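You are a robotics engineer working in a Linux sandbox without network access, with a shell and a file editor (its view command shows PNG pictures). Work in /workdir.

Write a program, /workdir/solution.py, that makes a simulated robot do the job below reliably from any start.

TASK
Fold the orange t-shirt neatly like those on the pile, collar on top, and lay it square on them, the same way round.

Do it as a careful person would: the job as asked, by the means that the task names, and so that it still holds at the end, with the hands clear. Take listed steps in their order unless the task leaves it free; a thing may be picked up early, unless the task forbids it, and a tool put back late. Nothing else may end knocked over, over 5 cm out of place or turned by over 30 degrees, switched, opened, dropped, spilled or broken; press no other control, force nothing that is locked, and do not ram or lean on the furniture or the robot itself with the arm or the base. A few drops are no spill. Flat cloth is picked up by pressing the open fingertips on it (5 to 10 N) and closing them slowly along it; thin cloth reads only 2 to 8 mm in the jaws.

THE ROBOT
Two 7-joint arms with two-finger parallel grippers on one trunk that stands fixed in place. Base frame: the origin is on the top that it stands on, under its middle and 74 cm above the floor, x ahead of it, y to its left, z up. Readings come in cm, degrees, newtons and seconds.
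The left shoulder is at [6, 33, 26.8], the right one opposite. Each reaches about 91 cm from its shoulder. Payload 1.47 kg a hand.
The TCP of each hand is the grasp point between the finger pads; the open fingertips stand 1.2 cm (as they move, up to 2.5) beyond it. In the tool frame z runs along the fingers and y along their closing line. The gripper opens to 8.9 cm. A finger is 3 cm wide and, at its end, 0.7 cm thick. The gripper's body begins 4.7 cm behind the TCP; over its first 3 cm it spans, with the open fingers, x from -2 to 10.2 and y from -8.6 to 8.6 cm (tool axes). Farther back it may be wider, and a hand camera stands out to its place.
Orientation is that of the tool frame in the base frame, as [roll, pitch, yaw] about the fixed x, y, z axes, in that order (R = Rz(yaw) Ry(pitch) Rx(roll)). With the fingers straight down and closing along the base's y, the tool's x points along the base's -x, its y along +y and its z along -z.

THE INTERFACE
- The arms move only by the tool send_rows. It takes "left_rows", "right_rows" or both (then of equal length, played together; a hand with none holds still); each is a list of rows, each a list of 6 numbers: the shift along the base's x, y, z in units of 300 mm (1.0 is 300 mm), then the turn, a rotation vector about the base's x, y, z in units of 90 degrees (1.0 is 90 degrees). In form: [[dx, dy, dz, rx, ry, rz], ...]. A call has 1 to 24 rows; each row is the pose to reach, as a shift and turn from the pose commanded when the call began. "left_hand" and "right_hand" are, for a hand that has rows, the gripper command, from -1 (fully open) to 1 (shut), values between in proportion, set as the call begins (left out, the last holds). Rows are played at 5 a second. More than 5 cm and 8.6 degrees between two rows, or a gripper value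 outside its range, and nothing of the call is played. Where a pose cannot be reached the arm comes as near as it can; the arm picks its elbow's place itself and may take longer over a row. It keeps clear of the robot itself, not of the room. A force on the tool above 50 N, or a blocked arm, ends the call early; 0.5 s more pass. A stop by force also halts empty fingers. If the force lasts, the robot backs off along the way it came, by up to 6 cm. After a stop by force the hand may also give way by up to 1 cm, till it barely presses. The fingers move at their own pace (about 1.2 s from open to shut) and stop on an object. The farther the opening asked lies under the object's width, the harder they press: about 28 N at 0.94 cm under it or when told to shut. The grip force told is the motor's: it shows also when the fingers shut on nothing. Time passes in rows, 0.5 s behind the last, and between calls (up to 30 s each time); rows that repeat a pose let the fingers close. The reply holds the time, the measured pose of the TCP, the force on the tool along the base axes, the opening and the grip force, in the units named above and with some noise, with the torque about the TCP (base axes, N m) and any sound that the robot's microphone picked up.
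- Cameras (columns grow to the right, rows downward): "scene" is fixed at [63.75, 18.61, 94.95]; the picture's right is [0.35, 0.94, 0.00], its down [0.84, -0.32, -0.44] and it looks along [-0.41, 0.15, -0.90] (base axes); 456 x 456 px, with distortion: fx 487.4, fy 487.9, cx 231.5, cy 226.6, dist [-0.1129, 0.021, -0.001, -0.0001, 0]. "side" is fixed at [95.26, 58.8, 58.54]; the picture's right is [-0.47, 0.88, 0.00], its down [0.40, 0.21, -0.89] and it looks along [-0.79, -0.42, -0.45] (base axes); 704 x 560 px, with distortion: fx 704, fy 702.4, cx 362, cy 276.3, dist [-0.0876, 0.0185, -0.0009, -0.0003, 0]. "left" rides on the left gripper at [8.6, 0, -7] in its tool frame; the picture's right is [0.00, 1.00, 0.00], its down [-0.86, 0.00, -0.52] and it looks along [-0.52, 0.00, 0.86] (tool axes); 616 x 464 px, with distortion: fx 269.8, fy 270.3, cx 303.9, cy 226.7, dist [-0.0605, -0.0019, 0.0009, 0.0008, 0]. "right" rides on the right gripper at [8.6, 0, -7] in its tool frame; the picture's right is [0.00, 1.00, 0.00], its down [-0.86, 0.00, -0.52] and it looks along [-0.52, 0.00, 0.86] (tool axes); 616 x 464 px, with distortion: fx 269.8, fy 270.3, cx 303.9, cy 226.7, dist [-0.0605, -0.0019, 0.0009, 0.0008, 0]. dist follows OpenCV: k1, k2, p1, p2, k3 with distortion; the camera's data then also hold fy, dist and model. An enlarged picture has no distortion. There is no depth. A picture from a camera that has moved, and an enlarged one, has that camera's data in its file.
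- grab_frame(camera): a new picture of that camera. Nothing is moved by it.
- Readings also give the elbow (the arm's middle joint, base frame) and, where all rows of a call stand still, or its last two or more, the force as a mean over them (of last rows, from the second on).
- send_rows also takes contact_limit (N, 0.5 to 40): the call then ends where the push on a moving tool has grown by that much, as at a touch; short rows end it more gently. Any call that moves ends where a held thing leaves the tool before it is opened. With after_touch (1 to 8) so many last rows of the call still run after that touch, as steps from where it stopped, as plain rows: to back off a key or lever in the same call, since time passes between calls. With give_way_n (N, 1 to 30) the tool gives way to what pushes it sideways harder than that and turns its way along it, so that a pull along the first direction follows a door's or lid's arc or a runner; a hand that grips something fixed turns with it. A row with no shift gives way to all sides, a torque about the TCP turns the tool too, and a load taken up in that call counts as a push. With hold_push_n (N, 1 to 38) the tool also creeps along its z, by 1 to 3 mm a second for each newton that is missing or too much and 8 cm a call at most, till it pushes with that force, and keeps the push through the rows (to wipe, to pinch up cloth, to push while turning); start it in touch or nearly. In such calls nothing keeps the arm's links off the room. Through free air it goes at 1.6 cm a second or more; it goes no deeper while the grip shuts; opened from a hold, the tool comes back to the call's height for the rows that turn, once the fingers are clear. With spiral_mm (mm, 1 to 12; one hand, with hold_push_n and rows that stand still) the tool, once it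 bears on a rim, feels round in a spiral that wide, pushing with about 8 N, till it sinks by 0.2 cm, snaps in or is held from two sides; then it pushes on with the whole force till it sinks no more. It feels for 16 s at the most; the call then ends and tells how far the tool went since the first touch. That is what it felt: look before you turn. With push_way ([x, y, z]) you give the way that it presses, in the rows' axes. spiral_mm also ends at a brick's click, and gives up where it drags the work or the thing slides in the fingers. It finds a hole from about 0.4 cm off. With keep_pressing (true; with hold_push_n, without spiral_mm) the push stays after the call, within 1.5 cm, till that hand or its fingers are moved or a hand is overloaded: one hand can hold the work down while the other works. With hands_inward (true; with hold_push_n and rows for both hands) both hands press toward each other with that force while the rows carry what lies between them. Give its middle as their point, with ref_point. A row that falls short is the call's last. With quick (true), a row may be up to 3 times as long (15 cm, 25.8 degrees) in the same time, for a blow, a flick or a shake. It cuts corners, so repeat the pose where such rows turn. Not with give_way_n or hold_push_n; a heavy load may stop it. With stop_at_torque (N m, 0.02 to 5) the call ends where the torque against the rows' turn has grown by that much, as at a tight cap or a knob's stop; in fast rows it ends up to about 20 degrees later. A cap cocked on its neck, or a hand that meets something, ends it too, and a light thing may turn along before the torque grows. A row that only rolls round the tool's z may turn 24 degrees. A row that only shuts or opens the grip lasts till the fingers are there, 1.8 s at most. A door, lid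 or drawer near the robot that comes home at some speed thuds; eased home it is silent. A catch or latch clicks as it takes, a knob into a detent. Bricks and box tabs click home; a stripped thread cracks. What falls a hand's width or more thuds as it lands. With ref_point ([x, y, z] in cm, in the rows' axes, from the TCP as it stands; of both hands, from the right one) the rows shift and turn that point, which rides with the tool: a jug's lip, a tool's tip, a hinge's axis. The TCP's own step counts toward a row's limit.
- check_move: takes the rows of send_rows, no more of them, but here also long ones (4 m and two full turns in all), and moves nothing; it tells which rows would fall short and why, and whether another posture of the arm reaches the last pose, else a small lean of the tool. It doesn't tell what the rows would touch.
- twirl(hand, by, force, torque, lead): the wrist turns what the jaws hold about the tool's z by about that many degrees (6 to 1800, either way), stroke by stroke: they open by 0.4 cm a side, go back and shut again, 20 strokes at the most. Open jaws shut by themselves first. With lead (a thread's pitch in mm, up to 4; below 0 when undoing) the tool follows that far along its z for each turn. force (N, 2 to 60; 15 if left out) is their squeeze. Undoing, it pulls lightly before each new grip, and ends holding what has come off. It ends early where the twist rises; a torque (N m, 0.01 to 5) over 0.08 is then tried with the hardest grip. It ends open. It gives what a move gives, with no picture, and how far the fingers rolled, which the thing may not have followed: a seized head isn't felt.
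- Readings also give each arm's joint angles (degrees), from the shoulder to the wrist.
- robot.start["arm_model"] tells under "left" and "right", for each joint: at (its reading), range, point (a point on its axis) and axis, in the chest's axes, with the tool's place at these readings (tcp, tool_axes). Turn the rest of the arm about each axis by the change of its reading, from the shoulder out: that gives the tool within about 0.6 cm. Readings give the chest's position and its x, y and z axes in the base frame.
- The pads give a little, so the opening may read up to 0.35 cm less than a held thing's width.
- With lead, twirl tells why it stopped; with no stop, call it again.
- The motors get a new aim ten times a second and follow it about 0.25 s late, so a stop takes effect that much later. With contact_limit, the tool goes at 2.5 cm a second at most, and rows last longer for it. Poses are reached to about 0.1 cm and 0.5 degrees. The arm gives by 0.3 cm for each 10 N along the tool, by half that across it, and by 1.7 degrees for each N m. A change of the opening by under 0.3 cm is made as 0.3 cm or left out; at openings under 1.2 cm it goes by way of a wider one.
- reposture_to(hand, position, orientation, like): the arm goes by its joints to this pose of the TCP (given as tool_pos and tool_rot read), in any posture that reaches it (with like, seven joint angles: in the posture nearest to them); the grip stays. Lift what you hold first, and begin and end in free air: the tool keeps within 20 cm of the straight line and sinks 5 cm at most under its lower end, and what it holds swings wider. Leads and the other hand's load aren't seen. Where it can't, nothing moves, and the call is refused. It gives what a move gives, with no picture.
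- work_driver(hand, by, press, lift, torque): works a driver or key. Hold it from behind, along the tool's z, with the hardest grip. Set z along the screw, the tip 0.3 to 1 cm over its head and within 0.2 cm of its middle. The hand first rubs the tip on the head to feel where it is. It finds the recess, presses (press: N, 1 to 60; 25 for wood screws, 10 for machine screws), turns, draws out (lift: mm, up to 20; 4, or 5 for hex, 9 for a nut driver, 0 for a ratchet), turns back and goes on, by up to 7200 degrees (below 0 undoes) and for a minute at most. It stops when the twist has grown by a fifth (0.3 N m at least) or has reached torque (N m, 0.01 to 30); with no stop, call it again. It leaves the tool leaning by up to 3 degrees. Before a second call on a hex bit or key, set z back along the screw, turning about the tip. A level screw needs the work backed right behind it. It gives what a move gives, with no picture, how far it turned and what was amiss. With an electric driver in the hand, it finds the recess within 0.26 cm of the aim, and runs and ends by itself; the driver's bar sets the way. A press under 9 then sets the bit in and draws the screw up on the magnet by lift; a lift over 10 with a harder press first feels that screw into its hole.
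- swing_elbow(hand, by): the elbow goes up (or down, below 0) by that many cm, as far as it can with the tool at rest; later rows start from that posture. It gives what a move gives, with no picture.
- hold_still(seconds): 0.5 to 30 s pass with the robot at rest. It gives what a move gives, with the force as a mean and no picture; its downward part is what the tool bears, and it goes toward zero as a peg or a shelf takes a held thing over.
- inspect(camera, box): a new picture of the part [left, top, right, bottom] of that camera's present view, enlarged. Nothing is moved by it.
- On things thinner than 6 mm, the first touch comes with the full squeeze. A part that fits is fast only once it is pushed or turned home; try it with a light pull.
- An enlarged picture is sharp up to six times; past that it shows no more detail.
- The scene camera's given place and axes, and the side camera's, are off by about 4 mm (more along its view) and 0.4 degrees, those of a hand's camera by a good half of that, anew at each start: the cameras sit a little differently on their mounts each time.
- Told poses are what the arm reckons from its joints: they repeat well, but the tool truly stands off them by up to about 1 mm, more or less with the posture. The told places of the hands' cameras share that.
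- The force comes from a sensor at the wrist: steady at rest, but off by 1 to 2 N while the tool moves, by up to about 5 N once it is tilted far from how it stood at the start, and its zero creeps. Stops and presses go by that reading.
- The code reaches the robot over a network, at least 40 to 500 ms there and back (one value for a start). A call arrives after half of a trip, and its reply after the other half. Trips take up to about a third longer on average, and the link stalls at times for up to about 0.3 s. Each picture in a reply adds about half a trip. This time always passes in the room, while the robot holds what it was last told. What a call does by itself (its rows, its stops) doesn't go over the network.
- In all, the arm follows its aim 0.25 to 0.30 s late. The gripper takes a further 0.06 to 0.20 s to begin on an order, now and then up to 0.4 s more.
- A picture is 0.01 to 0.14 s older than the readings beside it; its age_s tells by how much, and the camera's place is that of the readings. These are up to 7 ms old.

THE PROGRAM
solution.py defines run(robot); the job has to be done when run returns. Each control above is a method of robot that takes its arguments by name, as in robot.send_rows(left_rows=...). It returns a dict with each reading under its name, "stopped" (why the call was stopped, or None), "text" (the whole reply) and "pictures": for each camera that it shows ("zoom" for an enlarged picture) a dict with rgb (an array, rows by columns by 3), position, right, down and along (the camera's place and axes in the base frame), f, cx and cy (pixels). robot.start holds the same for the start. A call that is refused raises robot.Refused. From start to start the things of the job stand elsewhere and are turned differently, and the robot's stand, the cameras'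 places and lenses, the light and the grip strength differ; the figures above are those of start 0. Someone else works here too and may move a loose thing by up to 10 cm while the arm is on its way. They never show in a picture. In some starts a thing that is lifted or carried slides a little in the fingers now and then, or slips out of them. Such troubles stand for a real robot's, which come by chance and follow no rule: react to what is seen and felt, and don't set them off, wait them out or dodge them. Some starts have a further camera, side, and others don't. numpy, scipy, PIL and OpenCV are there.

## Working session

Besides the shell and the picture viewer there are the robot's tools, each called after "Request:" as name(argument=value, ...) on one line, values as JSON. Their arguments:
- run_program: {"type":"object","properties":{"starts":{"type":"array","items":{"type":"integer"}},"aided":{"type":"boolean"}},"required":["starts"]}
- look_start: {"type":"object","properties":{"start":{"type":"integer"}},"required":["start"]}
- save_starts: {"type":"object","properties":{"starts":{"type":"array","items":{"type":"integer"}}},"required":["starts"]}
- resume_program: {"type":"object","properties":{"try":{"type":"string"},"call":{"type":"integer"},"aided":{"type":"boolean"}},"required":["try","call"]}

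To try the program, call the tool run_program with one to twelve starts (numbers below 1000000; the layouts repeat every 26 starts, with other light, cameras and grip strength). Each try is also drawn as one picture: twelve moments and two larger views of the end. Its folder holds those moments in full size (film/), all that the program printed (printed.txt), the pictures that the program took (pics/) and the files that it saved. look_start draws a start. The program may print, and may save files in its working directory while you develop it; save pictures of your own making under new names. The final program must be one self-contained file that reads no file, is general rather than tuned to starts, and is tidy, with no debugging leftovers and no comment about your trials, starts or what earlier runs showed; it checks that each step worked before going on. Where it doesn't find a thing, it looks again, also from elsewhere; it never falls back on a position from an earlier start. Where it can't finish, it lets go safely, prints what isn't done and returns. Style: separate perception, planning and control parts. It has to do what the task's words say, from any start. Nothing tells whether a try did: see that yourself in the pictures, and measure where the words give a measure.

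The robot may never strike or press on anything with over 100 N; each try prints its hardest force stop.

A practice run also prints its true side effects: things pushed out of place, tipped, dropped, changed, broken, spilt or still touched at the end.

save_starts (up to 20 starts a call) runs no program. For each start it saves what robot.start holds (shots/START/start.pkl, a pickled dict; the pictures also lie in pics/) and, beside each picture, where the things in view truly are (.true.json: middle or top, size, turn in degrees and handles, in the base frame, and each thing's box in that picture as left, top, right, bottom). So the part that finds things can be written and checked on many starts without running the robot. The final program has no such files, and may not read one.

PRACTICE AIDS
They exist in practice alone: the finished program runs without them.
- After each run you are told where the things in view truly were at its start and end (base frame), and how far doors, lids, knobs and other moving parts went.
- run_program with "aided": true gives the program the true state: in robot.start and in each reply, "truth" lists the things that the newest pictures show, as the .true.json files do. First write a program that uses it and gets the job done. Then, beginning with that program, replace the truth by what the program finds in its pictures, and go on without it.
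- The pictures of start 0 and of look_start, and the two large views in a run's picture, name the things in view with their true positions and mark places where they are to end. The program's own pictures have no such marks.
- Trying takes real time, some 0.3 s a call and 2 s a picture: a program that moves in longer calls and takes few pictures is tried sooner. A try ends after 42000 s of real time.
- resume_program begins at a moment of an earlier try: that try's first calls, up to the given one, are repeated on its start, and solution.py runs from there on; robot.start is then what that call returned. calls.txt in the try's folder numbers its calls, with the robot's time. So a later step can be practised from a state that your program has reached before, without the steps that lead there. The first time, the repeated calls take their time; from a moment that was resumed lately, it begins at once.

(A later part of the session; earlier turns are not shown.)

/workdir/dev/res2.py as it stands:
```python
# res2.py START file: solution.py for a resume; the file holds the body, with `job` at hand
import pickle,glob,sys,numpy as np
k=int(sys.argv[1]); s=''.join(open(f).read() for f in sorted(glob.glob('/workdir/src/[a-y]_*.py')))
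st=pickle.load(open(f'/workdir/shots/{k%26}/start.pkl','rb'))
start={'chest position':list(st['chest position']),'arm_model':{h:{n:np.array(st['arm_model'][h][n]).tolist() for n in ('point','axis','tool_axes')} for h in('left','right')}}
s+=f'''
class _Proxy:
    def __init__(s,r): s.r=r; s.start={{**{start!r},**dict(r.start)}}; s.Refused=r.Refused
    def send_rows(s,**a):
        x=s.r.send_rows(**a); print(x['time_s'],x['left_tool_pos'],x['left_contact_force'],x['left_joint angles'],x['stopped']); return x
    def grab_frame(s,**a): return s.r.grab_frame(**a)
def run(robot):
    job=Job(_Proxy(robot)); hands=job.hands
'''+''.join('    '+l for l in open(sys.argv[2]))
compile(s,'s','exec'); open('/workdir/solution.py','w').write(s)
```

```bash
cd /workdir && ls && ls runs | tail -20 && wc -l src/*.py && cat dev/sq2.py && tail -40 solution.py
```

```text
dev
out
pics
runs
shots
solution.py
src
src_r11
src_r15
src_r18
src_r23
src_r24
src_r26
src_r30
src_r33
src_r36
src_r37
start0
037_start93610
037_start94911
037_start96214
037_start97515
037_start98817
038_start98817
039_start98817
040_start98817
041_start104017
041_start105302
041_start106612
041_start107914
041_start109203
041_start110524
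041_start111811
041_start113101
041_start114417
041_start115702
041_start117012
041_start118323
   56 src/a_head.py
  332 src/b_perception.py
  144 src/c_planning.py
  173 src/d_control.py
  319 src/e_job.py
   87 src/z_dev.py
 1111 total
# resume build for squaring up and returning: sq.py RUNDIR ; prints the call to resume from
import sys,subprocess; sys.path.insert(0,'dev')
exec(open('dev/wall.py').read().split("if __name__")[0])
d='runs/'+sys.argv[1]
fs=sorted(glob.glob(d+'/pics/*.png')); fs=[f for f in fs if '/000_' not in f]; i=max(n for n,f in enumerate(fs) if 'right' in f)
P=find_pile(geo.load(fs[0][:-4])); P0=P
for f in fs[2:i]:
    if 'left' in f and np.linalg.norm(np.array(geo.load(f[:-4])['position'])@B-[11,60,58])<1:
        try: P=track_pile(geo.load(f[:-4]),P)
        except Trouble: pass
P=track_pile(geo.load(fs[i+1][:-4]),P)
grabs=[int(l.split()[0]) for l in open(d+'/calls.txt') if 'grab_frame' in l]
w=lambda P:f'Pile(vec({P.centre[0]:.2f},{P.centre[1]:.2f}),{P.yaw:.2f},{P.width:.2f},{P.length:.2f})'
open('dev/body6.py','w').write(f'''job.home={w(P0)}; job.pile={w(P)}
hands.robot.send_rows=robot.send_rows
snd=hands._send; look=job.look_at_fit
def dsend(**a):
    stop=snd(**a); L=hands.readings; print(np.round(hands.measured('left')).astype(int).tolist(),'el%.0f'%(BENCH_AXES.T@L['left_elbow'])[0],[l for l in L['text'].split('\\n') if 'leant' in l or 'hardest' in l] or '',stop,end='; '); return stop
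def dlook():
    f=look(); print('FIT',np.round(f.overhangs,1),[round(float(s.bulge),1) for s in f.sides]); return f
job.look_at_fit=dlook
globals()['PAT_HEIGHT']={sys.argv[2]}
job.pat_side(job.look_at_fit().sides[0]); job.look_at_fit()
''')
subprocess.run(['python3','dev/res2.py',d.split('start')[1],'dev/body6.py']); print('call',grabs[i+2]-1)
                   (both(middle - 5 * along, high, fold.yaw), 4), 2)
        hands.move((both(vec(17, 47), high, fold.yaw + 0.25 * turn), 4),
                   (both(self.pile.point(start + 11, -4), high, fold.yaw + 0.75 * turn), 5),
                   (over(start, drop + 2.5), 3.5), 3)
        with suppress(Trouble):
            self.pile = track_pile(hands.look("left"), self.pile)
        hands.move((over(start, drop + 2.5), 3), (over(start + 1, drop - 1), 2.5),
                   (over(start + drop - 19.5, 19, LAYING_PITCH / 3), 3.5), (over(end - 5, 8, LAYING_PITCH), 3.5),
                   (over(end, 4.5, LAYING_PITCH), 2.5))
        hands.release(HANDS, ({"right": shifted(hands.aim["right"], 0, -25, 22)}, 12), opening=4.0)


def run(robot):
    job = Job(robot)
    try:
        job.do()
    except Trouble as trouble:
        job.let_go()
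        job.undone.append(str(trouble))
    if job.home and np.linalg.norm(job.pile.centre - job.home.centre) > 5:
        job.undone.append("the pile is not back in its place")
    print("Not done: " + "; ".join(job.undone) if job.undone else "The shirt lies folded on the pile.")

class _Proxy:
    def __init__(s,r): s.r=r; s.start={**{'chest position': [-0.0, 0.02, 26.82], 'arm_model': {'left': {'point': [[6.0, 33.0, 0.0], [6.0, 33.0, 0.0], [-4.73, 17.85, 22.67], [-0.79, 19.57, 25.69], [28.42, 37.03, 34.37], [28.42, 37.03, 34.37], [34.7, 41.31, 24.67]], 'axis': [[0.0, 0.0, -1.0], [-0.8161, 0.5779, 0.0], [0.3661, 0.5171, -0.7736], [-0.5515, 0.7902, 0.2672], [-0.8251, -0.5639, -0.0355], [-0.5642, 0.8256, -0.0005], [-0.0006, 0.0002, 1.0]], 'tool_axes': [[-1.0, 0.0001, -0.0006], [0.0001, 1.0, -0.0002], [0.0006, -0.0002, -1.0]]}, 'right': {'point': [[6.0, -33.0, 0.0], [6.0, -33.0, 0.0], [8.68, -30.29, 29.05], [11.95, -26.24, 28.37], [33.82, 0.57, 34.37], [33.82, 0.57, 34.37], [38.61, 6.46, 24.66]], 'axis': [[0.0, 0.0, 1.0], [-0.7111, 0.7031, 0.0], [0.0915, 0.0925, 0.9915], [-0.7763, 0.6303, 0.0128], [0.629, 0.7757, -0.051], [-0.7768, 0.6298, -0.0005], [-0.0005, -0.0015, -1.0]], 'tool_axes': [[-1.0, -0.0007, 0.0005], [-0.0007, 1.0, -0.0015], [-0.0005, -0.0015, -1.0]]}}},**dict(r.start)}; s.Refused=r.Refused
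    def send_rows(s,**a):
        x=s.r.send_rows(**a); print(x['time_s'],x['left_tool_pos'],x['left_contact_force'],x['left_joint angles'],x['stopped']); return x
    def grab_frame(s,**a): return s.r.grab_frame(**a)
def run(robot):
    job=Job(_Proxy(robot)); hands=job.hands
    job.home=Pile(vec(11.82,77.88),13.59,27.49,35.55); job.pile=Pile(vec(13.88,67.04),13.19,27.49,35.55)
    hands.robot.send_rows=robot.send_rows
    snd=hands._send; look=job.look_at_fit
    def dsend(**a):
        stop=snd(**a); L=hands.readings; print(np.round(hands.measured('left')).astype(int).tolist(),'el%.0f'%(BENCH_AXES.T@L['left_elbow'])[0],[l for l in L['text'].split('\n') if 'leant' in l or 'hardest' in l] or '',stop,end='; '); return stop
    def dlook():
        f=look(); print('FIT',np.round(f.overhangs,1),[round(float(s.bulge),1) for s in f.sides]); return f
    job.look_at_fit=dlook
    globals()['PAT_HEIGHT']=4.5
    job.pat_side(job.look_at_fit().sides[0]); job.look_at_fit()
```

```bash
cd /workdir && cat src/a_head.py src/d_control.py
```

```text
"""Fold the crumpled t-shirt and lay it square on the pile.

The shirt is spread by its two sleeve tips, hung from one of its side fold lines and laid down with a
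reversal, which tucks both sides under. The strip is then lifted at its cross fold, laid on the pile and patted
square. The pile is slid within reach of both hands for this, and slid back afterward.

All places are in bench axes, in cm: u toward the bench's front edge, v along the bench, z up.
Azimuths are in degrees from u toward v.
"""
from contextlib import suppress
from dataclasses import dataclass, replace

import cv2
import numpy as np
from scipy.spatial.transform import Rotation

BENCH_AXES = Rotation.from_euler("z", -45, degrees=True).as_matrix()
HANDS = ("left", "right")


class Trouble(Exception):
    """A step did not work."""


class Stopped(Trouble):
    """A move ended before its last pose."""


def vec(*values):
    return np.array(values, float)


def unit(vector):
    return np.asarray(vector, float) / (np.linalg.norm(vector) + 1e-9)


def heading(degrees):
    return vec(np.cos(np.radians(degrees)), np.sin(np.radians(degrees)))


def azimuth(vector):
    return float(np.degrees(np.arctan2(vector[1], vector[0])))


def left_of(direction):
    return vec(-direction[1], direction[0])


def wrap(degrees):
    return (degrees + 180) % 360 - 180


def at(point, z):
    return vec(point[0], point[1], z)


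# ------------------------------------------------------------------------------------------------- control

OPEN = 8.9
ONE_LAYER, TWO_LAYERS, FOUR_LAYERS = 0.12, 0.28, 0.52  # the least that a ridge of so much cloth reads in the jaws
GIVE = 0.03  # cm by which the arm yields to a newton
MOST_ROWS, ROW_TURN, MOST_BREAKS = 24, 22.0, 3


class Hands:
    """Moves both hands through poses in bench axes and keeps the newest readings."""

    def __init__(self, robot):
        self.robot = robot
        self.readings = dict(robot.start)
        chest, models = np.asarray(robot.start["chest position"]), robot.start["arm_model"]
        self.arms = {hand: Arm(BENCH_AXES.T @ (chest + models[hand]["point"][1])) for hand in HANDS}
        self.yaw_per_joint = {hand: -np.dot(models[hand]["axis"][-1], models[hand]["tool_axes"][2]) for hand in HANDS}
        self.aim = {hand: self.measured(hand) for hand in HANDS}

    def measured(self, hand):
        """The hand's pose, with the yaw counted the way round that its last joint is wound."""
        axes = Rotation.from_euler("xyz", self.readings[hand + "_tool_rot"], degrees=True).as_matrix()
        pose = self.arms[hand].pose_of(BENCH_AXES.T @ self.readings[hand + "_tool_pos"], BENCH_AXES.T @ axes)
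        wound = self.arms[hand].bearing(pose) + self.yaw_per_joint[hand] * self.readings[hand + "_joint angles"][-1]
        return np.r_[pose[:3], wound + wrap(pose[3] - wound), pose[4:]]

    def force(self, hand):
        return BENCH_AXES.T @ self.readings[hand + "_contact_force"]

    def opening(self, hand):
        return self.readings[hand + "_grip_width"]

    def look(self, camera):
        reply = self.robot.grab_frame(camera=camera)
        self.readings.update(reply)
        return reply["pictures"][camera]

    def move(self, *legs, openings=None, **options):
        """Play legs in turn. A leg is (poses by hand, cm a row), or a number of rows at rest.

        Where a row falls short, as when the arms come close, the move goes on from there toward the next one.
        """
        openings = openings or {}
        hands = [hand for hand in HANDS
                 if hand in openings or any(hand in leg[0] for leg in legs if not isinstance(leg, int))]
        holding = [hand for hand in HANDS if self.holds(hand) and hand not in openings]
        grips = {hand + "_hand": float(1 - 2 * width / OPEN) for hand, width in openings.items()}
        rows, breaks = self._rows(hands, legs), 0
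        while rows:
            steps = self._steps(hands, rows)
            count = len(steps[hands[0] + "_rows"])
            stop = self._send(**steps, **grips, **(options or {"quick": True}))
            misses = [max(np.linalg.norm((self.measured(hand) - row[hand])[:3]) for hand in hands)
                      for row in rows[:count]]
            if stop or misses[-1] > 2.5:
                self.aim.update({hand: self.measured(hand) for hand in hands})
                breaks += 1
                if breaks > MOST_BREAKS or stop and "left the tool" not in stop:
                    raise Stopped(f"a move ended early ({stop or 'out of reach'})")
                rows = self._rows(hands, [(row, 7) for row in rows[int(np.argmin(misses)) + 1:] or rows[-1:]])
            else:
                self.aim.update(rows[count - 1])
                rows = rows[count:]
            if not all(map(self.holds, holding)):
                raise Trouble("the shirt slipped from the fingers")

    def _steps(self, hands, rows):
        """As many of the rows as one call takes, in that call's terms."""
        starts = {hand: self.arms[hand].frame(self.aim[hand]) for hand in hands}
        steps = {hand: [self._step(starts[hand], self.arms[hand].frame(row[hand])) for row in rows[:MOST_ROWS]]
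                 for hand in hands}
        turns = np.max([np.linalg.norm(np.array(steps[hand])[:, 3:], axis=1) for hand in hands], 0)
        count = int(np.argmax(np.r_[turns, 2] > 1.7))
        return {hand + "_rows": [step.tolist() for step in steps[hand][:count]] for hand in hands}

    def _rows(self, hands, legs):
        rows = [{hand: self.aim[hand] for hand in hands}]
        for leg in legs:
            last = rows[-1]
            if isinstance(leg, int):
                rows += [last] * leg
                continue
            change = {hand: leg[0].get(hand, last[hand]) - last[hand] for hand in hands}
            count = max(max(np.linalg.norm(d[:3]) / leg[1], np.linalg.norm(d[3:]) / ROW_TURN) for d in change.values())
            count = max(1, int(np.ceil(count - 0.05)))
            for k in range(1, count + 1):
                rows += self._halved(rows[-1], {hand: last[hand] + change[hand] * k / count for hand in hands})
        return rows[1:]

    def _halved(self, before, after):
        """The row `after`, preceded by more where leaning for reach would turn a hand too fast."""
        turns = [self._step(self.arms[hand].frame(before[hand]), self.arms[hand].frame(after[hand]))[3:]
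                 for hand in after]
        apart = max(np.linalg.norm(after[hand] - before[hand]) for hand in after)
        if max(map(np.linalg.norm, turns)) * 90 < 25 or apart < 0.1:
            return [after]
        middle = {hand: (before[hand] + after[hand]) / 2 for hand in after}
        return self._halved(before, middle) + self._halved(middle, after)

    @staticmethod
    def _step(start, end):
        turn = Rotation.from_matrix(end[1] @ start[1].T).as_rotvec(degrees=True)
        return np.r_[BENCH_AXES @ (end[0] - start[0]) / 30, BENCH_AXES @ turn / 90]

    def _send(self, **arguments):
        """One call; tells why it stopped, if it did."""
        try:
            reply = self.robot.send_rows(**arguments)
        except self.robot.Refused as refusal:
            return f"refused: {refusal}"
        self.readings.update(reply)
        return reply["stopped"] or ""

    def raised(self, hands, by):
        return {hand: shifted(self.aim[hand], z=by) for hand in hands}

    def feel(self, poses):
        """Move slowly to the poses; tells whether something was in the way."""
        try:
            self.move((poses, 1), contact_limit=10)
        except Stopped:
            return True
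        return False

    def press(self, poses, opening, newtons, approach=()):
        """Set the open fingertips down on cloth; in these poses they just touch it."""
        def above(gap):
            return {hand: shifted(pose, z=gap) for hand, pose in poses.items()}

        unloaded = {hand: self.force(hand)[2] for hand in poses}
        self.move(*approach, (above(7), 12), (above(1.5), 6), (above(-GIVE * newtons), 2),
                  openings=dict.fromkeys(poses, opening))
        before, firm = dict.fromkeys(poses, -np.inf), set()

        def descent(hand, push):
            """Long steps while the cloth yields; short ones once the hand has been pressed too hard."""
            if hand in firm:
                return 0.7 * GIVE * (newtons - push)
            return 0.45 if push < max(1, before[hand] + 1) else 1.2 * GIVE * (newtons - push)

        for _ in range(12):
            pushes = {hand: self.force(hand)[2] - unloaded[hand] for hand in poses}
            amiss = {hand: push for hand, push in pushes.items() if not -2.5 < push - newtons < 4}
            if not amiss:
                return
            firm.update(hand for hand, push in amiss.items() if push > newtons)
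            self.move(({hand: shifted(self.aim[hand], z=-descent(hand, push)) for hand, push in amiss.items()}, 2))
            before = pushes
        raise Trouble("the fingertips found nothing firm to press on")

    def pinch(self, hand, pose, opening):
        """Raise a ridge of single cloth, easing upward as the closing fingers grow longer."""
        self.press({hand: pose}, opening, 6.5)
        rises = [0.3 * (fingertip_reach(max(1.7, opening - 1.5 * k)) - fingertip_reach(opening))
                 for k in range(1, int(opening / 1.5) + 3)]
        self.move(*[(self.raised([hand], rise), 2) for rise in rises], (self.raised([hand], 3), 3), openings={hand: 0})

    def pinch_layers(self, poses, approach=(), newtons=8.0):
        """Raise a tall ridge of all the layers, under a steady push."""
        self.press(poses, OPEN, newtons, approach)
        self.move(3, openings=dict.fromkeys(poses, 0), hold_push_n=newtons, push_way=DOWN.tolist())
        self.aim.update({hand: shifted(self.measured(hand), z=-GIVE * newtons) for hand in poses})
        self.move((self.raised(poses, 3), 3), openings=dict.fromkeys(poses, 0))

    def holds(self, hand):
        return ONE_LAYER < self.opening(hand) < 1.5

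    def release(self, hands, *then, opening=5.0):
        """Open the hands and draw them back along their fingers."""
        back = {hand: shifted(self.aim[hand], *-8 * self.arms[hand].frame(self.aim[hand])[1][:, 2]) for hand in hands}
        self.move(3, (back, 8), *then, openings=dict.fromkeys(hands, opening))
```

```bash
cd /workdir && cat src/e_job.py
```

```text
# ------------------------------------------------------------------------------------------------- the job

PARKED = vec(41, 0)
MOST_OVERHANG, MOST_BULGE, MOST_COLLAR_OFFSET = 2.5, 1.5, 2.5
PAT_HEIGHT = PILE_HEIGHT + 0.6  # any lower, cloth under the fingertips drags the pile's top shirt along
PUSH_PLACES = (2.1, 0.35), (3.6, 0.7)  # how far from the pile and how high over the bench the fingers come down

# Where the shirt is gripped, and how far apart such grips are when the cloth between them is straight.
HEM_INSET, SHOULDER_OUTSET, STRIP_INSET = 10.6, 7.4, 5.7
SLEEVE_TO_SLEEVE, SLEEVE_TO_HEM, SHOULDER_TO_HEM = 60.0, 56.2, 62.3

# The right hand takes the strip leaning as it must over the pile, so that it does not twist the cloth on the way.
# Its pinch is thus unlike the left hand's, which the trims make up for.
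STRIP_LEAN, STRIP_STRETCH, LAYING_PITCH = 42.0, 1.6, 22.0
PINCH_YAW_TRIM, LAYING_YAW_TRIM, LAYING_SIDE_TRIM = -0.6, 2.0, -0.45


class Job:
    def __init__(self, robot):
        self.hands = Hands(robot)
        self.left, self.right = (self.hands.arms[hand] for hand in HANDS)
        self.pile = self.home = None
        self.undone = ["the shirt is not folded on the pile"]

    def do(self):
        heap = self.fetch_pile()
        sleeve_yaw = self.take_sleeves(heap)
        hem_yaw = self.spread_hem(sleeve_yaw)
        self.spread_shoulder(hem_yaw, sleeve_yaw)
        self.tuck_sides()
        self.lay_on_pile(self.take_strip())
        self.return_pile(self.square_up())

    def let_go(self):
        """Lower what is held over the bench, open both hands and lift them clear."""
        hands = self.hands
        holding = {hand: hands.aim[hand] for hand in HANDS if hands.holds(hand)}
        with suppress(Trouble):
            if holding:
                back = min(0, 30 - max(pose[0] for pose in holding.values()))
                hands.move(({hand: shifted(pose, back, 0, min(0, 14 - pose[2])) for hand, pose in holding.items()}, 4))
        with suppress(Trouble):
            hands.release(HANDS, opening=OPEN)
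        with suppress(Trouble):
            hands.move(({hand: shifted(pose, z=max(0, 28 - pose[2])) for hand, pose in hands.aim.items()}, 8))

    # Looking and gripping

    def find(self, hand, finder, views):
        """Apply a finder to the hand's picture, looking again from the other views while it fails."""
        for view in views:
            with suppress(Trouble):
                return finder(self.hands.look(hand))
            self.hands.move(({hand: view}, 10))
        return finder(self.hands.look(hand))

    def find_nearby(self, hand, finder):
        """The same, with other views a little beside and above the present one."""
        aim = self.hands.aim[hand]
        return self.find(hand, finder, [shifted(aim, 3, -3, 4), shifted(aim, 2, 3, -3)])

    def survey(self, finder, v):
        """Apply a finder to a view from high above the bench, then to views from around that place along it."""
        self.hands.move(({"left": self.left.view(vec(11, 60), 58, 8), "right": self.right.pose(PARKED, 36, 100)}, 12))
        return self.find("left", finder, [self.left.view(vec(u, v + offset), 55, 8)
                                          for u, offset in ((20, 0), (21, 8), (19, -5))])

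    def pinch(self, hand, grip, opening, thickness=0.2):
        """Pinch the shirt; tells whether the hand holds it."""
        arm = self.hands.arms[hand]
        yaw = arm.grip_yaw(grip)
        height = self.pile.under_fingers(grip.point, yaw, opening) + thickness
        self.hands.pinch(hand, arm.touching(grip.point, height, yaw, opening), opening)
        return self.hands.holds(hand)

    def take(self, hand, finder, least=0.0):
        """Find a grip and pinch it, if possible `least` thick; tells the yaw that points its ridge along the bench."""
        view = self.hands.aim[hand]
        for opening, wanted in ((5, least), (6, least), (7, 0)):
            grip = self.find_nearby(hand, finder)
            if self.pinch(hand, grip, opening) and self.hands.opening(hand) >= wanted:
                return 90 + wrap(self.hands.aim[hand][3] - grip.ridge)
            self.hands.release([hand], ({hand: view}, 10))
        raise Trouble("the cloth could not be pinched")

    # The pile

    def push_pile(self, distance, turn):
        """Push one of the pile's long sides with the left hand's open fingers, if they get down beside it."""
        hands, side, pile = self.hands, -np.sign(distance), self.pile
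        along = float(np.clip(300 * np.radians(turn) / distance, -9.5, 9.5))

        def beside(moved, gap, z):
            point = moved.point(along, side * (moved.width / 2 + FINGER_WIDTH / 2 + gap))
            pose = self.left.touching(point, z, moved.yaw + 90, OPEN, 16 if side < 0 else 0)
            return {"left": self.left.kept_above(self.left.kept_out(pose), z, OPEN)}

        for gap, height in PUSH_PLACES:
            hands.move((beside(pile, gap, 14), 12), (beside(pile, gap, PILE_HEIGHT + 1), 5), openings={"left": OPEN})
            if not hands.feel(beside(pile, gap, height)):
                arc = [pushed(pile, distance * share, turn * share) for share in (0, 0.25, 0.5, 0.75, 1)]
                self.pile = arc[-1]
                hands.move(*[(beside(moved, 0, height), 2.2) for moved in arc], (beside(self.pile, gap, height), 3))
                break
        hands.move((beside(self.pile, gap, 14), 8))

    def fetch_pile(self):
        """Slide the pile to where both hands reach it, with the heap's sleeve out of its way; tells the heap."""
        self.pile = self.home = self.survey(find_pile, 70)
        heap = self.survey(find_heap, 30)
        for _ in range(4):
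            if well_placed(self.pile, self.right, slack=1.7):
                return heap
            push = plan_fetch(self.pile, self.right)
            if pushed(self.pile, *push).clearance(heap.tip) < 1.5:
                heap = self.lay_sleeve_aside(heap)
            self.push_pile(*push)
            self.pile = self.survey(lambda picture: track_pile(picture, self.pile), 62)
        raise Trouble("the pile could not be brought within reach")

    def return_pile(self, fit):
        """Slide the pile back to where it was, following it by the shirt that covers it with this fit."""
        for _ in range(4):
            distance, turn = plan_return(self.pile, self.home)
            if abs(distance) < 2.5:
                return
            self.push_pile(distance, turn)
            collar, fold, near, far = self.look_at_fit().overhangs - fit.overhangs
            self.pile = replace(self.pile, centre=self.pile.point((fold - collar) / 2, (far - near) / 2))
        raise Trouble("the pile does not slide back")

    def look_at_fit(self):
        self.hands.move(({"left": self.left.view(self.pile.centre, 50, self.pile.yaw + 90, 14),
                          "right": self.right.pose(PARKED, 36, 100)}, 12))
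        return self.find_nearby("left", lambda picture: find_fit(picture, self.pile))

    def pat_side(self, side):
        """Pat a side in with the left hand's fingers, a little too far since cloth springs back."""
        opening, outside, inside = 4.5, side.line + side.bulge + 1.5, side.line - 1.3

        def beside(station, out, z=PAT_HEIGHT):
            point = self.pile.point(station, side.sign * (out + FINGER_WIDTH / 2))
            pose = self.left.touching(point, z, self.pile.yaw + 90, opening)
            return {"left": self.left.kept_above(self.left.kept_out(pose), z, opening)}

        def pat(station):
            return (beside(station, outside), 5), (beside(station, inside), 1.2), 2, (beside(station, outside), 2)

        first, second = np.clip(side.station, -8, 8) + vec(3.5, -3.5)
        self.hands.move((beside(first, outside, 14), 12), *pat(first), *pat(second), (beside(second, outside, 14), 8),
                        openings={"left": opening})

    def square_up(self):
        """Check how the folded shirt lies and pat in what sticks out; tells its fit."""
        self.undone = ["the shirt is not patted square"]
        fit = self.look_at_fit()
        for _ in range(2):
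            untidy = [side for side, overhang in zip(fit.sides, fit.overhangs[2:])
                      if side.bulge > 0.85 * MOST_BULGE or overhang > 0.75 * MOST_OVERHANG]
            if not untidy:
                break
            for side in untidy:
                self.pat_side(side)
            fit = self.look_at_fit()
        flaws = ((np.abs(fit.overhangs).max(), MOST_OVERHANG, "the shirt is {:.1f} cm off an edge of the pile"),
                 (max(side.bulge for side in fit.sides), MOST_BULGE, "a side of the shirt bulges by {:.1f} cm"),
                 (fit.collar, MOST_COLLAR_OFFSET, "the collar is {:.1f} cm off the middle"))
        self.undone = [text.format(size) for size, limit, text in flaws if size > limit]
        return fit

    # Spreading and folding

    def take_loose_sleeve(self, heap):
        """Pinch the heap's loose sleeve with the left hand, after a second look from close by; tells the heap."""
        def finder(picture):
            return find_loose_sleeve(picture, heap.side)

        for opening in (6, 6, 7, 7):
            sighted = self.survey(finder, 30)
            self.hands.move(({"left": self.left.pose(sighted.point, 25, sighted.ridge)}, 12))
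            grip = self.find_nearby("left", finder)
            if np.linalg.norm(grip.point - sighted.point) < 2.5 and self.pinch("left", grip, opening, 0.45):
                return replace(heap, middle=heap.middle + grip.point + SLEEVE_INSET * heading(grip.ridge) - heap.tip)
            self.hands.release(["left"])
        raise Trouble("the sleeve could not be pinched")

    def lay_sleeve_aside(self, heap):
        """Draw the loose sleeve out toward the bench's front edge and leave it there."""
        heap = self.take_loose_sleeve(heap)
        place = heap.middle + 23 * heading(-7)
        self.hands.move(({"left": self.left.pose(place, 6, -10)}, 3), ({"left": self.left.pose(place, 3.5, -10)}, 3))
        self.hands.release(["left"], (self.hands.raised(["left"], 18), 10))
        return Heap(heap.middle, place + SLEEVE_INSET * heading(-10), -40)

    def lift_sleeve(self, aloft):
        """Hoist the held sleeve well away from the pile, so that the shirt cannot catch on it, and then to `aloft`."""
        hands, start = self.hands, self.hands.aim["left"]
        along, across = self.pile.local(start)
        away = self.pile.point(along, min(across, -self.pile.width / 2 - 16))
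        hands.move((hands.raised(["left"], 8), 7), ({"left": self.left.pose(away, 22, start[3])}, 7),
                   ({"left": self.left.pose(away, 43, start[3])}, 7), ({"left": self.left.pose(aloft, 52, 70)}, 7))

    def take_sleeves(self, heap):
        """Lift one sleeve with the left hand, then take the other, which trails, with the right."""
        hands, middle = self.hands, self.take_loose_sleeve(heap).middle
        self.lift_sleeve(vec(min(middle[0] + 15, 26), middle[1] + 23))
        hands.move(({"right": self.right.view(vec(max(middle[0] + 2, 9), middle[1] - 4), 42, 100)}, 12))
        return self.take("right", find_trailing_sleeve)

    def spread_hem(self, sleeve_yaw):
        """Hang the shirt from its sleeves, lay it down hem first, and move the left hand to the hem."""
        hands = self.hands

        def both(back, z):
            near = vec(32, 21) - back * heading(15)
            return {"left": self.left.pose(near + SLEEVE_TO_SLEEVE * heading(105), z, 105),
                    "right": self.right.pose(near, z, sleeve_yaw + 15, (min(0, 12 - back), 0))}

        hands.move((hands.raised(["right"], 20), 7), (both(0, 60), 7), 4, (both(4, 55), 4), (both(26, 36), 5),
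                   (both(29, 14), 5))
        hands.release(["left"], ({"left": self.left.view(vec(24, 38), 40, 0)}, 12), opening=6.0)
        return self.take("left", lambda picture: find_hem(picture, HEM_INSET), least=TWO_LAYERS)

    def spread_shoulder(self, hem_yaw, sleeve_yaw):
        """Hang the shirt from hem and sleeve, lay it down, and move the right hand to the shoulder."""
        hands, cuff = self.hands, vec(35, 15)

        def both(u, z, slack=0.0):
            return {"left": self.left.pose(vec(u, cuff[1] + SLEEVE_TO_HEM - slack), z + 3, hem_yaw),
                    "right": self.right.pose(vec(u, cuff[1]), z, sleeve_yaw + 85, (min(0, u - 18) * 1.3, 0))}

        clear = {"left": shifted(hands.aim["left"], -3, 6, 17),
                 "right": self.right.pose(vec(8, 13), 30, sleeve_yaw + 25)}
        hands.move((clear, 7), (both(12, 58, slack=3.2), 7), (both(12, 58), 2), 4, (both(5, 40), 6),
                   (both(9, 27), 4.5), (both(cuff[0], 4), 4))
        hands.release(["right"], ({"right": self.right.view(vec(17, 22), 38, 100)}, 12))
        self.take("right", lambda picture: find_shoulder(picture, SHOULDER_OUTSET, cuff))

    def tuck_sides(self):
        """Hang the shirt from one side fold; lower it backward, then forward, so that both sides lie under."""
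        hands, reversal = self.hands, self.pile.width + 1.25
        rise = 0.45 * self.pile.surface(vec(15, 70))

        def both(u, z, taper=0.0, slack=0.0):
            lean, shoulder = min(0, u - 26) * 1.3, vec(u, 9.5)
            hem = shoulder + vec(-taper, SHOULDER_TO_HEM - slack)
            return {"left": self.left.pose(hem, max(z + rise, self.pile.under_fingers(hem, 90, 4.5) + 3.2), 90),
                    "right": self.right.pose(shoulder + vec(lean / 60, 0), z, 90, (lean, 0))}

        hands.move((hands.raised(HANDS, 12), 4), (both(22, 28, slack=2.3), 6), (both(26, 56.5), 7), 5,
                   (both(24, reversal + 19.5), 4), (both(4.5, reversal), 4))
        hands.move((both(19.5, reversal - 15, taper=0.5), 4), (both(reversal + 2, 3.3, taper=1.0), 3.5))
        hands.release(HANDS, ({"left": self.left.view(vec(20, 54), 50, 90),
                               "right": self.right.view(vec(20, 27), 48, 90)}, 12), opening=4.5)

    def take_strip(self):
        """Pinch all layers of the strip near both ends of its cross fold; tells that fold."""
        hands = self.hands
        fold = self.find_nearby("right", lambda picture: find_cross_fold(picture, self.pile.length + 0.2))
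        if abs(fold.width - self.pile.width) > 6:
            raise Trouble("the sides are not tucked under")
        yaw, reach = fold.yaw + 90 + PINCH_YAW_TRIM, fold.width / 2 - STRIP_INSET

        def touching(hand, across, lean):
            point = fold.middle + (across + lean / 25) * heading(yaw)
            return hands.arms[hand].touching(point, self.pile.under_fingers(point, yaw, OPEN) + 0.45, yaw, OPEN, lean)

        poses = {"left": touching("left", reach, 0), "right": touching("right", -reach, STRIP_LEAN)}
        approach = [({"left": shifted(poses["left"], 0, 8, 22), "right": shifted(poses["right"], 0, -8, 22)}, 12)]
        for least in (FOUR_LAYERS, 0.85 * FOUR_LAYERS, TWO_LAYERS):
            hands.pinch_layers(poses, approach)
            poses, approach = {hand: pose for hand, pose in poses.items() if hands.opening(hand) < least}, ()
            if not poses:
                return fold
            hands.move(3, openings=dict.fromkeys(poses, OPEN))
        raise Trouble("the strip could not be pinched")

    def lay_on_pile(self, fold):
        """Lift the strip till it hangs double, and lower it onto the pile collar first."""
        hands, along = self.hands, heading(fold.yaw)
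        left, right = (hands.aim[hand][:2] for hand in HANDS)
        middle, span = (left + right) / 2, np.linalg.norm(left - right) + STRIP_STRETCH
        shift = (middle - fold.middle) @ left_of(along) + LAYING_SIDE_TRIM

        def both(point, z, yaw):
            across = heading(yaw + 90)
            return {"left": self.left.pose(point + across * span / 2, z, yaw + 90),
                    "right": self.right.pose(point - across * span / 2, z, yaw + 90, STRIP_LEAN * across)}

        def over(station, height, pitch=0.0):
            poses = both(self.pile.point(station, shift), PILE_HEIGHT + height, self.pile.yaw + LAYING_YAW_TRIM)
            return {hand: hands.arms[hand].tipped(poses[hand], -pitch * heading(self.pile.yaw)) for hand in HANDS}

        drop = self.pile.length + 0.2 - OPEN / 2 + fingertip_reach(0)
        start, end = -self.pile.length / 2 - 0.6, self.pile.length / 2 - 2.4
        high, turn = PILE_HEIGHT + drop + 2.5, self.pile.yaw - fold.yaw
        hands.move((both(middle - 4 * along, 15, fold.yaw), 4), (both(middle - 6 * along, 30, fold.yaw), 4),
                   (both(middle - 5 * along, high, fold.yaw), 4), 2)
        hands.move((both(vec(17, 47), high, fold.yaw + 0.25 * turn), 4),
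                   (both(self.pile.point(start + 11, -4), high, fold.yaw + 0.75 * turn), 5),
                   (over(start, drop + 2.5), 3.5), 3)
        with suppress(Trouble):
            self.pile = track_pile(hands.look("left"), self.pile)
        hands.move((over(start, drop + 2.5), 3), (over(start + 1, drop - 1), 2.5),
                   (over(start + drop - 19.5, 19, LAYING_PITCH / 3), 3.5), (over(end - 5, 8, LAYING_PITCH), 3.5),
                   (over(end, 4.5, LAYING_PITCH), 2.5))
        hands.release(HANDS, ({"right": shifted(hands.aim["right"], 0, -25, 22)}, 12), opening=4.0)


def run(robot):
    job = Job(robot)
    try:
        job.do()
    except Trouble as trouble:
        job.let_go()
        job.undone.append(str(trouble))
    if job.home and np.linalg.norm(job.pile.centre - job.home.centre) > 5:
        job.undone.append("the pile is not back in its place")
    print("Not done: " + "; ".join(job.undone) if job.undone else "The shirt lies folded on the pile.")
```

```bash
cd /workdir && cat src/b_perception.py
```

```text
# ---------------------------------------------------------------------------------------------- perception

MAP_CORNER, MAP_SIZE, MAP_CELL = vec(-36, -20), vec(84, 135), 0.25
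PILE_HEIGHT, PILE_EDGE_HEIGHT = 3.9, 3.0
SLEEVE_INSET = 3.4


@dataclass(frozen=True)
class Pile:
    """The pile's top shirt. Its yaw is the azimuth from the collar to the folded end."""
    centre: np.ndarray
    yaw: float
    width: float
    length: float

    def point(self, along, across):
        return self.centre + heading(self.yaw) * along + heading(self.yaw + 90) * across

    def local(self, points):
        offsets = np.asarray(points)[..., :2] - self.centre
        return offsets @ heading(self.yaw), offsets @ heading(self.yaw + 90)

    def clearance(self, point):
        """How far the point lies outside the pile."""
        along, across = self.local(point)
        return max(abs(along) - self.length / 2, abs(across) - self.width / 2)

    def surface(self, point):
        """Height of whatever cloth would lie on at this point."""
        return PILE_HEIGHT * float(np.clip(1.5 - self.clearance(point), 0, 1))

    def under_fingers(self, point, yaw, opening):
        """The highest such surface under the fingertips of an open hand."""
        return max(self.surface(point + x * heading(yaw) + y * heading(yaw + 90))
                   for x in (-1.2, 1.2) for y in (-opening / 2, opening / 2))


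@dataclass(frozen=True)
class Heap:
    """The crumpled shirt, with the tip of a loose sleeve and the azimuth in which that tip lies farthest out."""
    middle: np.ndarray
    tip: np.ndarray
    side: float


@dataclass(frozen=True)
class Grip:
    """A place to pinch, and the azimuth of the ridge that the fingers are to raise there."""
    point: np.ndarray
    ridge: float


@dataclass(frozen=True)
class Line:
    point: np.ndarray
    direction: np.ndarray
    scatter: float

    @staticmethod
    def through(points):
        """Robust fit, directed from the first point to the last."""
        fit = cv2.fitLine(points.astype(np.float32), cv2.DIST_HUBER, 0.3, 0.01, 0.01).ravel().astype(float)
        direction = fit[:2] * (1 if fit[:2] @ (points[-1] - points[0]) >= 0 else -1)
        return Line(fit[2:], direction, float(np.std((points - fit[2:]) @ left_of(direction))))

    def nearest(self, point):
        return self.point + self.direction * ((point - self.point) @ self.direction)


def project(picture, points):
    """Pixel positions of points; those out of view fall outside the picture."""
    rays = points @ BENCH_AXES.T - np.asarray(picture["position"])
    depth = np.maximum(rays @ np.asarray(picture["along"]), 1e-3)
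    x, y = rays @ np.asarray(picture["right"]) / depth, rays @ np.asarray(picture["down"]) / depth
    radius2 = x * x + y * y
    k1, k2, p1, p2, k3 = picture["dist"]
    gain = 1 + radius2 * (k1 + radius2 * (k2 + radius2 * k3))
    column = picture["f"] * (x * gain + 2 * p1 * x * y + p2 * (radius2 + 2 * x * x)) + picture["cx"]
    row = picture["fy"] * (y * gain + 2 * p2 * x * y + p1 * (radius2 + 2 * y * y)) + picture["cy"]
    return [np.where(radius2 < 3, value, -99).astype(np.float32) for value in (column, row)]


class TopView:
    """A picture mapped onto a level plane, its cells sorted by their colour relative to the bench's."""

    def __init__(self, picture, z):
        u, v = np.meshgrid(*[np.arange(0, size, MAP_CELL) + corner for size, corner in zip(MAP_SIZE, MAP_CORNER)],
                           indexing="ij")
        column, row = project(picture, np.stack([u, v, np.full_like(u, z)], -1))
        rows, columns = picture["rgb"].shape[:2]
        seen = (column > 1) & (column < columns - 2) & (row > 1) & (row < rows - 2)
        if seen.mean() < 0.05:
            raise Trouble("the bench is not in view")
        smooth = cv2.GaussianBlur(picture["rgb"].astype(np.float32), (0, 0), 0.8)
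        colours = cv2.remap(smooth, column, row, cv2.INTER_LINEAR) + 1
        brightest = seen & (colours[..., 1] >= np.percentile(colours[seen, 1], 90))
        red, green, blue = cv2.split(colours / np.median(colours[brightest], 0))
        warmth = np.log(red / blue)
        self.orange = seen & (warmth > 0.55) & (red > 1.15 * green) & (red > 0.135)
        self.blue = seen & (warmth < -0.3) & (blue > 0.16)
        self.bare = seen & ~self.orange & ~self.blue & (green > 0.33)

    def shirt(self):
        return Outline.of(self.orange, self.bare | self.blue, "orange shirt")

    def pile(self):
        return Outline.of(self.blue, self.bare, "pile")


@dataclass(frozen=True)
class Outline:
    """A counter-clockwise contour with a point every MAP_CELL; `real` marks where nothing hides the edge."""
    points: np.ndarray
    real: np.ndarray

    @staticmethod
    def of(mask, background, name):
        square = np.ones((3, 3), np.uint8)
        mask = cv2.dilate(cv2.erode(mask.astype(np.uint8), square), square, iterations=2)
        contours = cv2.findContours(mask, cv2.RETR_EXTERNAL, cv2.CHAIN_APPROX_NONE)[0]
        largest = max(contours, key=cv2.contourArea, default=None)
        if largest is None or cv2.contourArea(largest) * MAP_CELL ** 2 < 60:
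            raise Trouble(f"the {name} is not in view")
        cells = largest[:, 0, ::-1].astype(np.float32)
        if cv2.contourArea(cells, oriented=True) < 0:
            cells = cells[::-1]
        cells = np.mean([np.roll(cells, shift, 0) for shift in (-1, 0, 1)], 0)
        arc = np.r_[0, np.cumsum(np.linalg.norm(np.diff(cells, axis=0), axis=1))]
        cells = np.stack([np.interp(np.arange(0, arc[-1]), arc, cells[:, k]) for k in (0, 1)], 1)
        beside_background = cv2.dilate(background.astype(np.uint8), np.ones((7, 7), np.uint8))
        return Outline(cells * MAP_CELL + MAP_CORNER, beside_background[tuple(np.round(cells).astype(int).T)] > 0)

    def area(self):
        return cv2.contourArea(self.points.astype(np.float32))

    def extreme(self, direction, among=True):
        """Index of the point that lies farthest that way."""
        if not (self.real & among).any():
            raise Trouble("a corner of the shirt is hidden")
        return int(np.argmax(np.where(self.real & among, self.points @ direction, -np.inf)))

    def last_corner(self, index, among):
        """Index of the last sharp corner within 6 cm past the index; without one, that index."""
        steps = np.roll(self.points, -4, 0) - self.points
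        headings = np.degrees(np.arctan2(steps[:, 1], steps[:, 0]))
        turns = wrap(headings - np.roll(headings, 4))
        sharp = among & (turns > 32) & (turns >= np.maximum(np.roll(turns, 1), np.roll(turns, -1)))
        ahead = (index + np.arange(int(1 / MAP_CELL), int(6 / MAP_CELL))) % len(self.points)
        return int(np.r_[index, ahead[sharp[ahead]]][-1])

    def edge(self, index, start, stop):
        """Line through the stretch from `start` to `stop` cm past the index (before it, if negative)."""
        steps = np.linspace(start, stop, int(abs(stop - start) / MAP_CELL)) / MAP_CELL
        indices = (index + np.round(steps).astype(int)) % len(self.points)
        if self.real[indices].mean() < 0.7:
            raise Trouble("an edge of the shirt is hidden")
        return Line.through(self.points[indices[self.real[indices]]])

    def box_yaw(self, near):
        """Azimuth of that side of the tightest box which runs nearest to `near`."""
        angle = cv2.minAreaRect(self.points.astype(np.float32))[2]
        return near + (angle - near + 45) % 90 - 45


def find_pile(picture):
    """The pile, from a picture that shows all of it."""
    outline = TopView(picture, PILE_EDGE_HEIGHT).pile()
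    (u, v), sizes, angle = cv2.minAreaRect(outline.points.astype(np.float32))
    pile = Pile(vec(u, v), angle + (0 if sizes[0] > sizes[1] else 90), min(sizes), max(sizes))
    if outline.real.mean() < 0.85 or outline.area() < 0.85 * pile.width * pile.length or pile.width < 20:
        raise Trouble("the pile is not wholly in view")
    along, across = pile.local(outline.points)
    corners = np.abs(across) > pile.width / 2 - 3
    collar_ahead = along[corners].max() < -along[corners].min()
    return fit_pile(outline, replace(pile, yaw=wrap(pile.yaw + 180 * collar_ahead)), resize=True)


def track_pile(picture, pile):
    """The pile's present place, from a picture in which it may be partly hidden."""
    outline = TopView(picture, PILE_EDGE_HEIGHT).pile()
    guess = replace(pile, yaw=outline.box_yaw(pile.yaw))
    along, across = guess.local(outline.points)
    return fit_pile(outline, replace(guess, centre=guess.point(along.max() - pile.length / 2,
                                                               across.min() + pile.width / 2)))


def fit_pile(outline, pile, resize=False):
    """Refine the pile by its two long sides and its folded end."""
    points = outline.points[outline.real]
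    for band in (2.5, 1.5, 1.0):
        along, across = pile.local(points)
        sides = [(np.abs(across - sign * pile.width / 2) < band) & (np.abs(along) < pile.length / 2 - 4)
                 for sign in (-1, 1)]
        end = (np.abs(along - pile.length / 2) < band) & (np.abs(across) < pile.width / 2 - 2)
        sides = {sign: side for sign, side in zip((-1, 1), sides) if side.sum() * MAP_CELL > 10}
        if end.sum() * MAP_CELL < 8 or len(sides) < 1 + resize:
            raise Trouble("too little of the pile's edges shows")
        slopes = [np.polyfit(along[side], across[side], 1)[0] for side in sides.values()]
        slopes += [-np.polyfit(across[end], along[end], 1)[0]]
        weights = [side.sum() ** 2 for side in sides.values()] + [2 * end.sum() ** 2]
        pile = replace(pile, yaw=pile.yaw + np.degrees(np.average(slopes, weights=weights)))
        along, across = pile.local(points)
        if resize:
            pile = replace(pile, width=np.median(across[sides[1]]) - np.median(across[sides[-1]]),
                           length=np.median(along[end]) - along.min())
        sideways = np.mean([np.median(across[side]) - sign * pile.width / 2 for sign, side in sides.items()])
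        pile = replace(pile, centre=pile.point(np.median(along[end]) - pile.length / 2, sideways))
    return pile


def find_heap(picture):
    """The heap. Its loose sleeve is the lobe that stands out from its longest chord."""
    outline = TopView(picture, 1.5).shirt()
    if outline.real.mean() < 0.8:
        raise Trouble("the heap is not wholly in view")
    points = outline.points
    distances = np.linalg.norm(points[:, None] - points[None], axis=2)
    first, second = points[list(np.unravel_index(distances.argmax(), distances.shape))]
    heights = (points - first) @ left_of(unit(second - first))
    side = wrap(azimuth(second - first) + (90 if heights.max() > -heights.min() else -90) - 15)
    return Heap(points.mean(0), points[outline.extreme(heading(side))], side)


def find_loose_sleeve(picture, side):
    """A grip on the top edge of the sleeve whose tip lies farthest out on that side."""
    outline = TopView(picture, 1.5).shirt()
    corner = outline.extreme(heading(side))
    top = outline.edge(corner, -1.5, -9)
    point = top.nearest(outline.points[corner]) + SLEEVE_INSET * top.direction - 0.2 * left_of(top.direction)
    return Grip(point, azimuth(-top.direction) + 5)


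def find_trailing_sleeve(picture):
    """A grip on the top edge of the sleeve that stays on the bench while the other one is held up."""
    outline = TopView(picture, 0.5).shirt()
    corner = outline.extreme(heading(-135))
    cuff, top = outline.edge(corner, 1.5, 11), outline.edge(corner, -1.5, -8)
    angle = wrap(azimuth(top.direction) - azimuth(cuff.direction))
    if not 55 < angle < 130 or max(cuff.scatter, top.scatter) > 0.7:
        raise Trouble("no cuff lies at the shirt's near end")
    point = top.nearest(outline.points[corner]) + 5.3 * top.direction - 0.9 * left_of(top.direction)
    return Grip(point, azimuth(top.direction) - 8)


def find_hem(picture, inset):
    """A grip on the hem, `inset` from its corner nearest the bench's front edge."""
    outline = TopView(picture, 0.5).shirt()
    corner = outline.extreme(heading(-30))
    hem = outline.edge(corner, 2, 18)
    if abs(wrap(azimuth(hem.direction) - 105)) > 35 or hem.scatter > 0.8:
        raise Trouble("the hem does not lie straight")
    point = hem.nearest(outline.points[corner]) + inset * hem.direction + 2.3 * left_of(hem.direction)
    return Grip(point, azimuth(hem.direction) - 90)


def find_shoulder(picture, outset, cuff):
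    """A grip on the shoulder seam, `outset` from the collar, which is sought a sleeve's length behind the cuff.

    The collar's far tip may show behind its near one, so the corner nearest to the sleeve counts.
    """
    outline = TopView(picture, 0.5).shirt()
    about_collar = np.abs(cuff[0] - outline.points[:, 0] - 28) < 3.5
    corner = outline.last_corner(outline.extreme(heading(-115), about_collar), about_collar)
    seam = min((outline.edge(corner, start, start + 10) for start in (3, 6)), key=lambda line: line.scatter)
    if abs(azimuth(seam.direction)) > 35 or seam.scatter > 0.6:
        raise Trouble("the shoulder does not lie straight")
    point = seam.nearest(outline.points[corner]) + outset * seam.direction + 2.1 * left_of(seam.direction)
    return Grip(point, azimuth(seam.direction) + 77)


@dataclass(frozen=True)
class CrossFold:
    """Where the strip, the shirt with both sides tucked under, is to be folded across."""
    middle: np.ndarray
    yaw: float
    width: float


def find_cross_fold(picture, distance):
    """The cross fold at that distance from the collar; its yaw is the azimuth from the collar to the hem."""
    outline = TopView(picture, 1.0).shirt()
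    points, yaw = outline.points[outline.real], outline.box_yaw(90)
    for _ in range(2):
        along, across = points @ heading(yaw), points @ heading(yaw + 90)
        body = np.abs(along - along.min() - 28) < 18
        halves = across < across.mean(), across > across.mean()
        if min((body & half).sum() for half in halves) * MAP_CELL < 20:
            raise Trouble("the strip is not wholly in view")
        axis = yaw
        yaw += np.degrees(np.mean([np.polyfit(along[body & half], across[body & half], 1)[0] for half in halves]))
    station = np.mean([along[half].min() for half in halves]) + distance
    sides = [across[half & (np.abs(along - station) < 3)] for half in halves]
    if min(map(len, sides)) < 5:
        raise Trouble("an edge of the strip is hidden")
    front, back = map(np.median, sides)
    return CrossFold(heading(axis) * station + heading(axis + 90) * (front + back) / 2, yaw, back - front)


@dataclass(frozen=True)
class Side:
    """A long side of the folded shirt. Distances count outward from the pile's middle line."""
    sign: int  # -1 for the near side, 1 for the far one
    line: float  # where its straight part runs
    bulge: float  # how far it stands out from that line at most
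    station: float  # where along the pile it does so


@dataclass(frozen=True)
class Fit:
    """How the folded shirt lies on the pile, in the pile's own axes."""
    overhangs: np.ndarray  # past the pile's collar end, folded end, near side and far side
    sides: tuple
    collar: float  # how far the collar lies from the shirt's middle line


def find_fit(picture, pile):
    outline = TopView(picture, PILE_HEIGHT + 1.7).shirt()
    along, across = pile.local(outline.points)
    halves = {sign: (sign * across > 0) & (np.abs(along) < pile.length / 2 - 3.5) for sign in (-1, 1)}
    if outline.real.mean() < 0.85 or not all(half.any() for half in halves.values()):
        raise Trouble("the folded shirt is not wholly in view")

    def side(sign):
        out, stations = sign * across[halves[sign]], along[halves[sign]]
        line = np.percentile(out, 30)
        return Side(sign, line, out.max() - line, stations[out.argmax()])

    reach = vec(-along.min(), along.max(), -across.min(), across.max())
    offsets, quarter = across - (across.min() + across.max()) / 2, pile.width / 4
    tips = [offsets[np.where(np.abs(offsets - half) < quarter - 1, along, np.inf).argmin()]
            for half in (-quarter, quarter)]
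    return Fit(reach - np.repeat([pile.length, pile.width], 2) / 2, (side(-1), side(1)), abs(np.mean(tips)))
```

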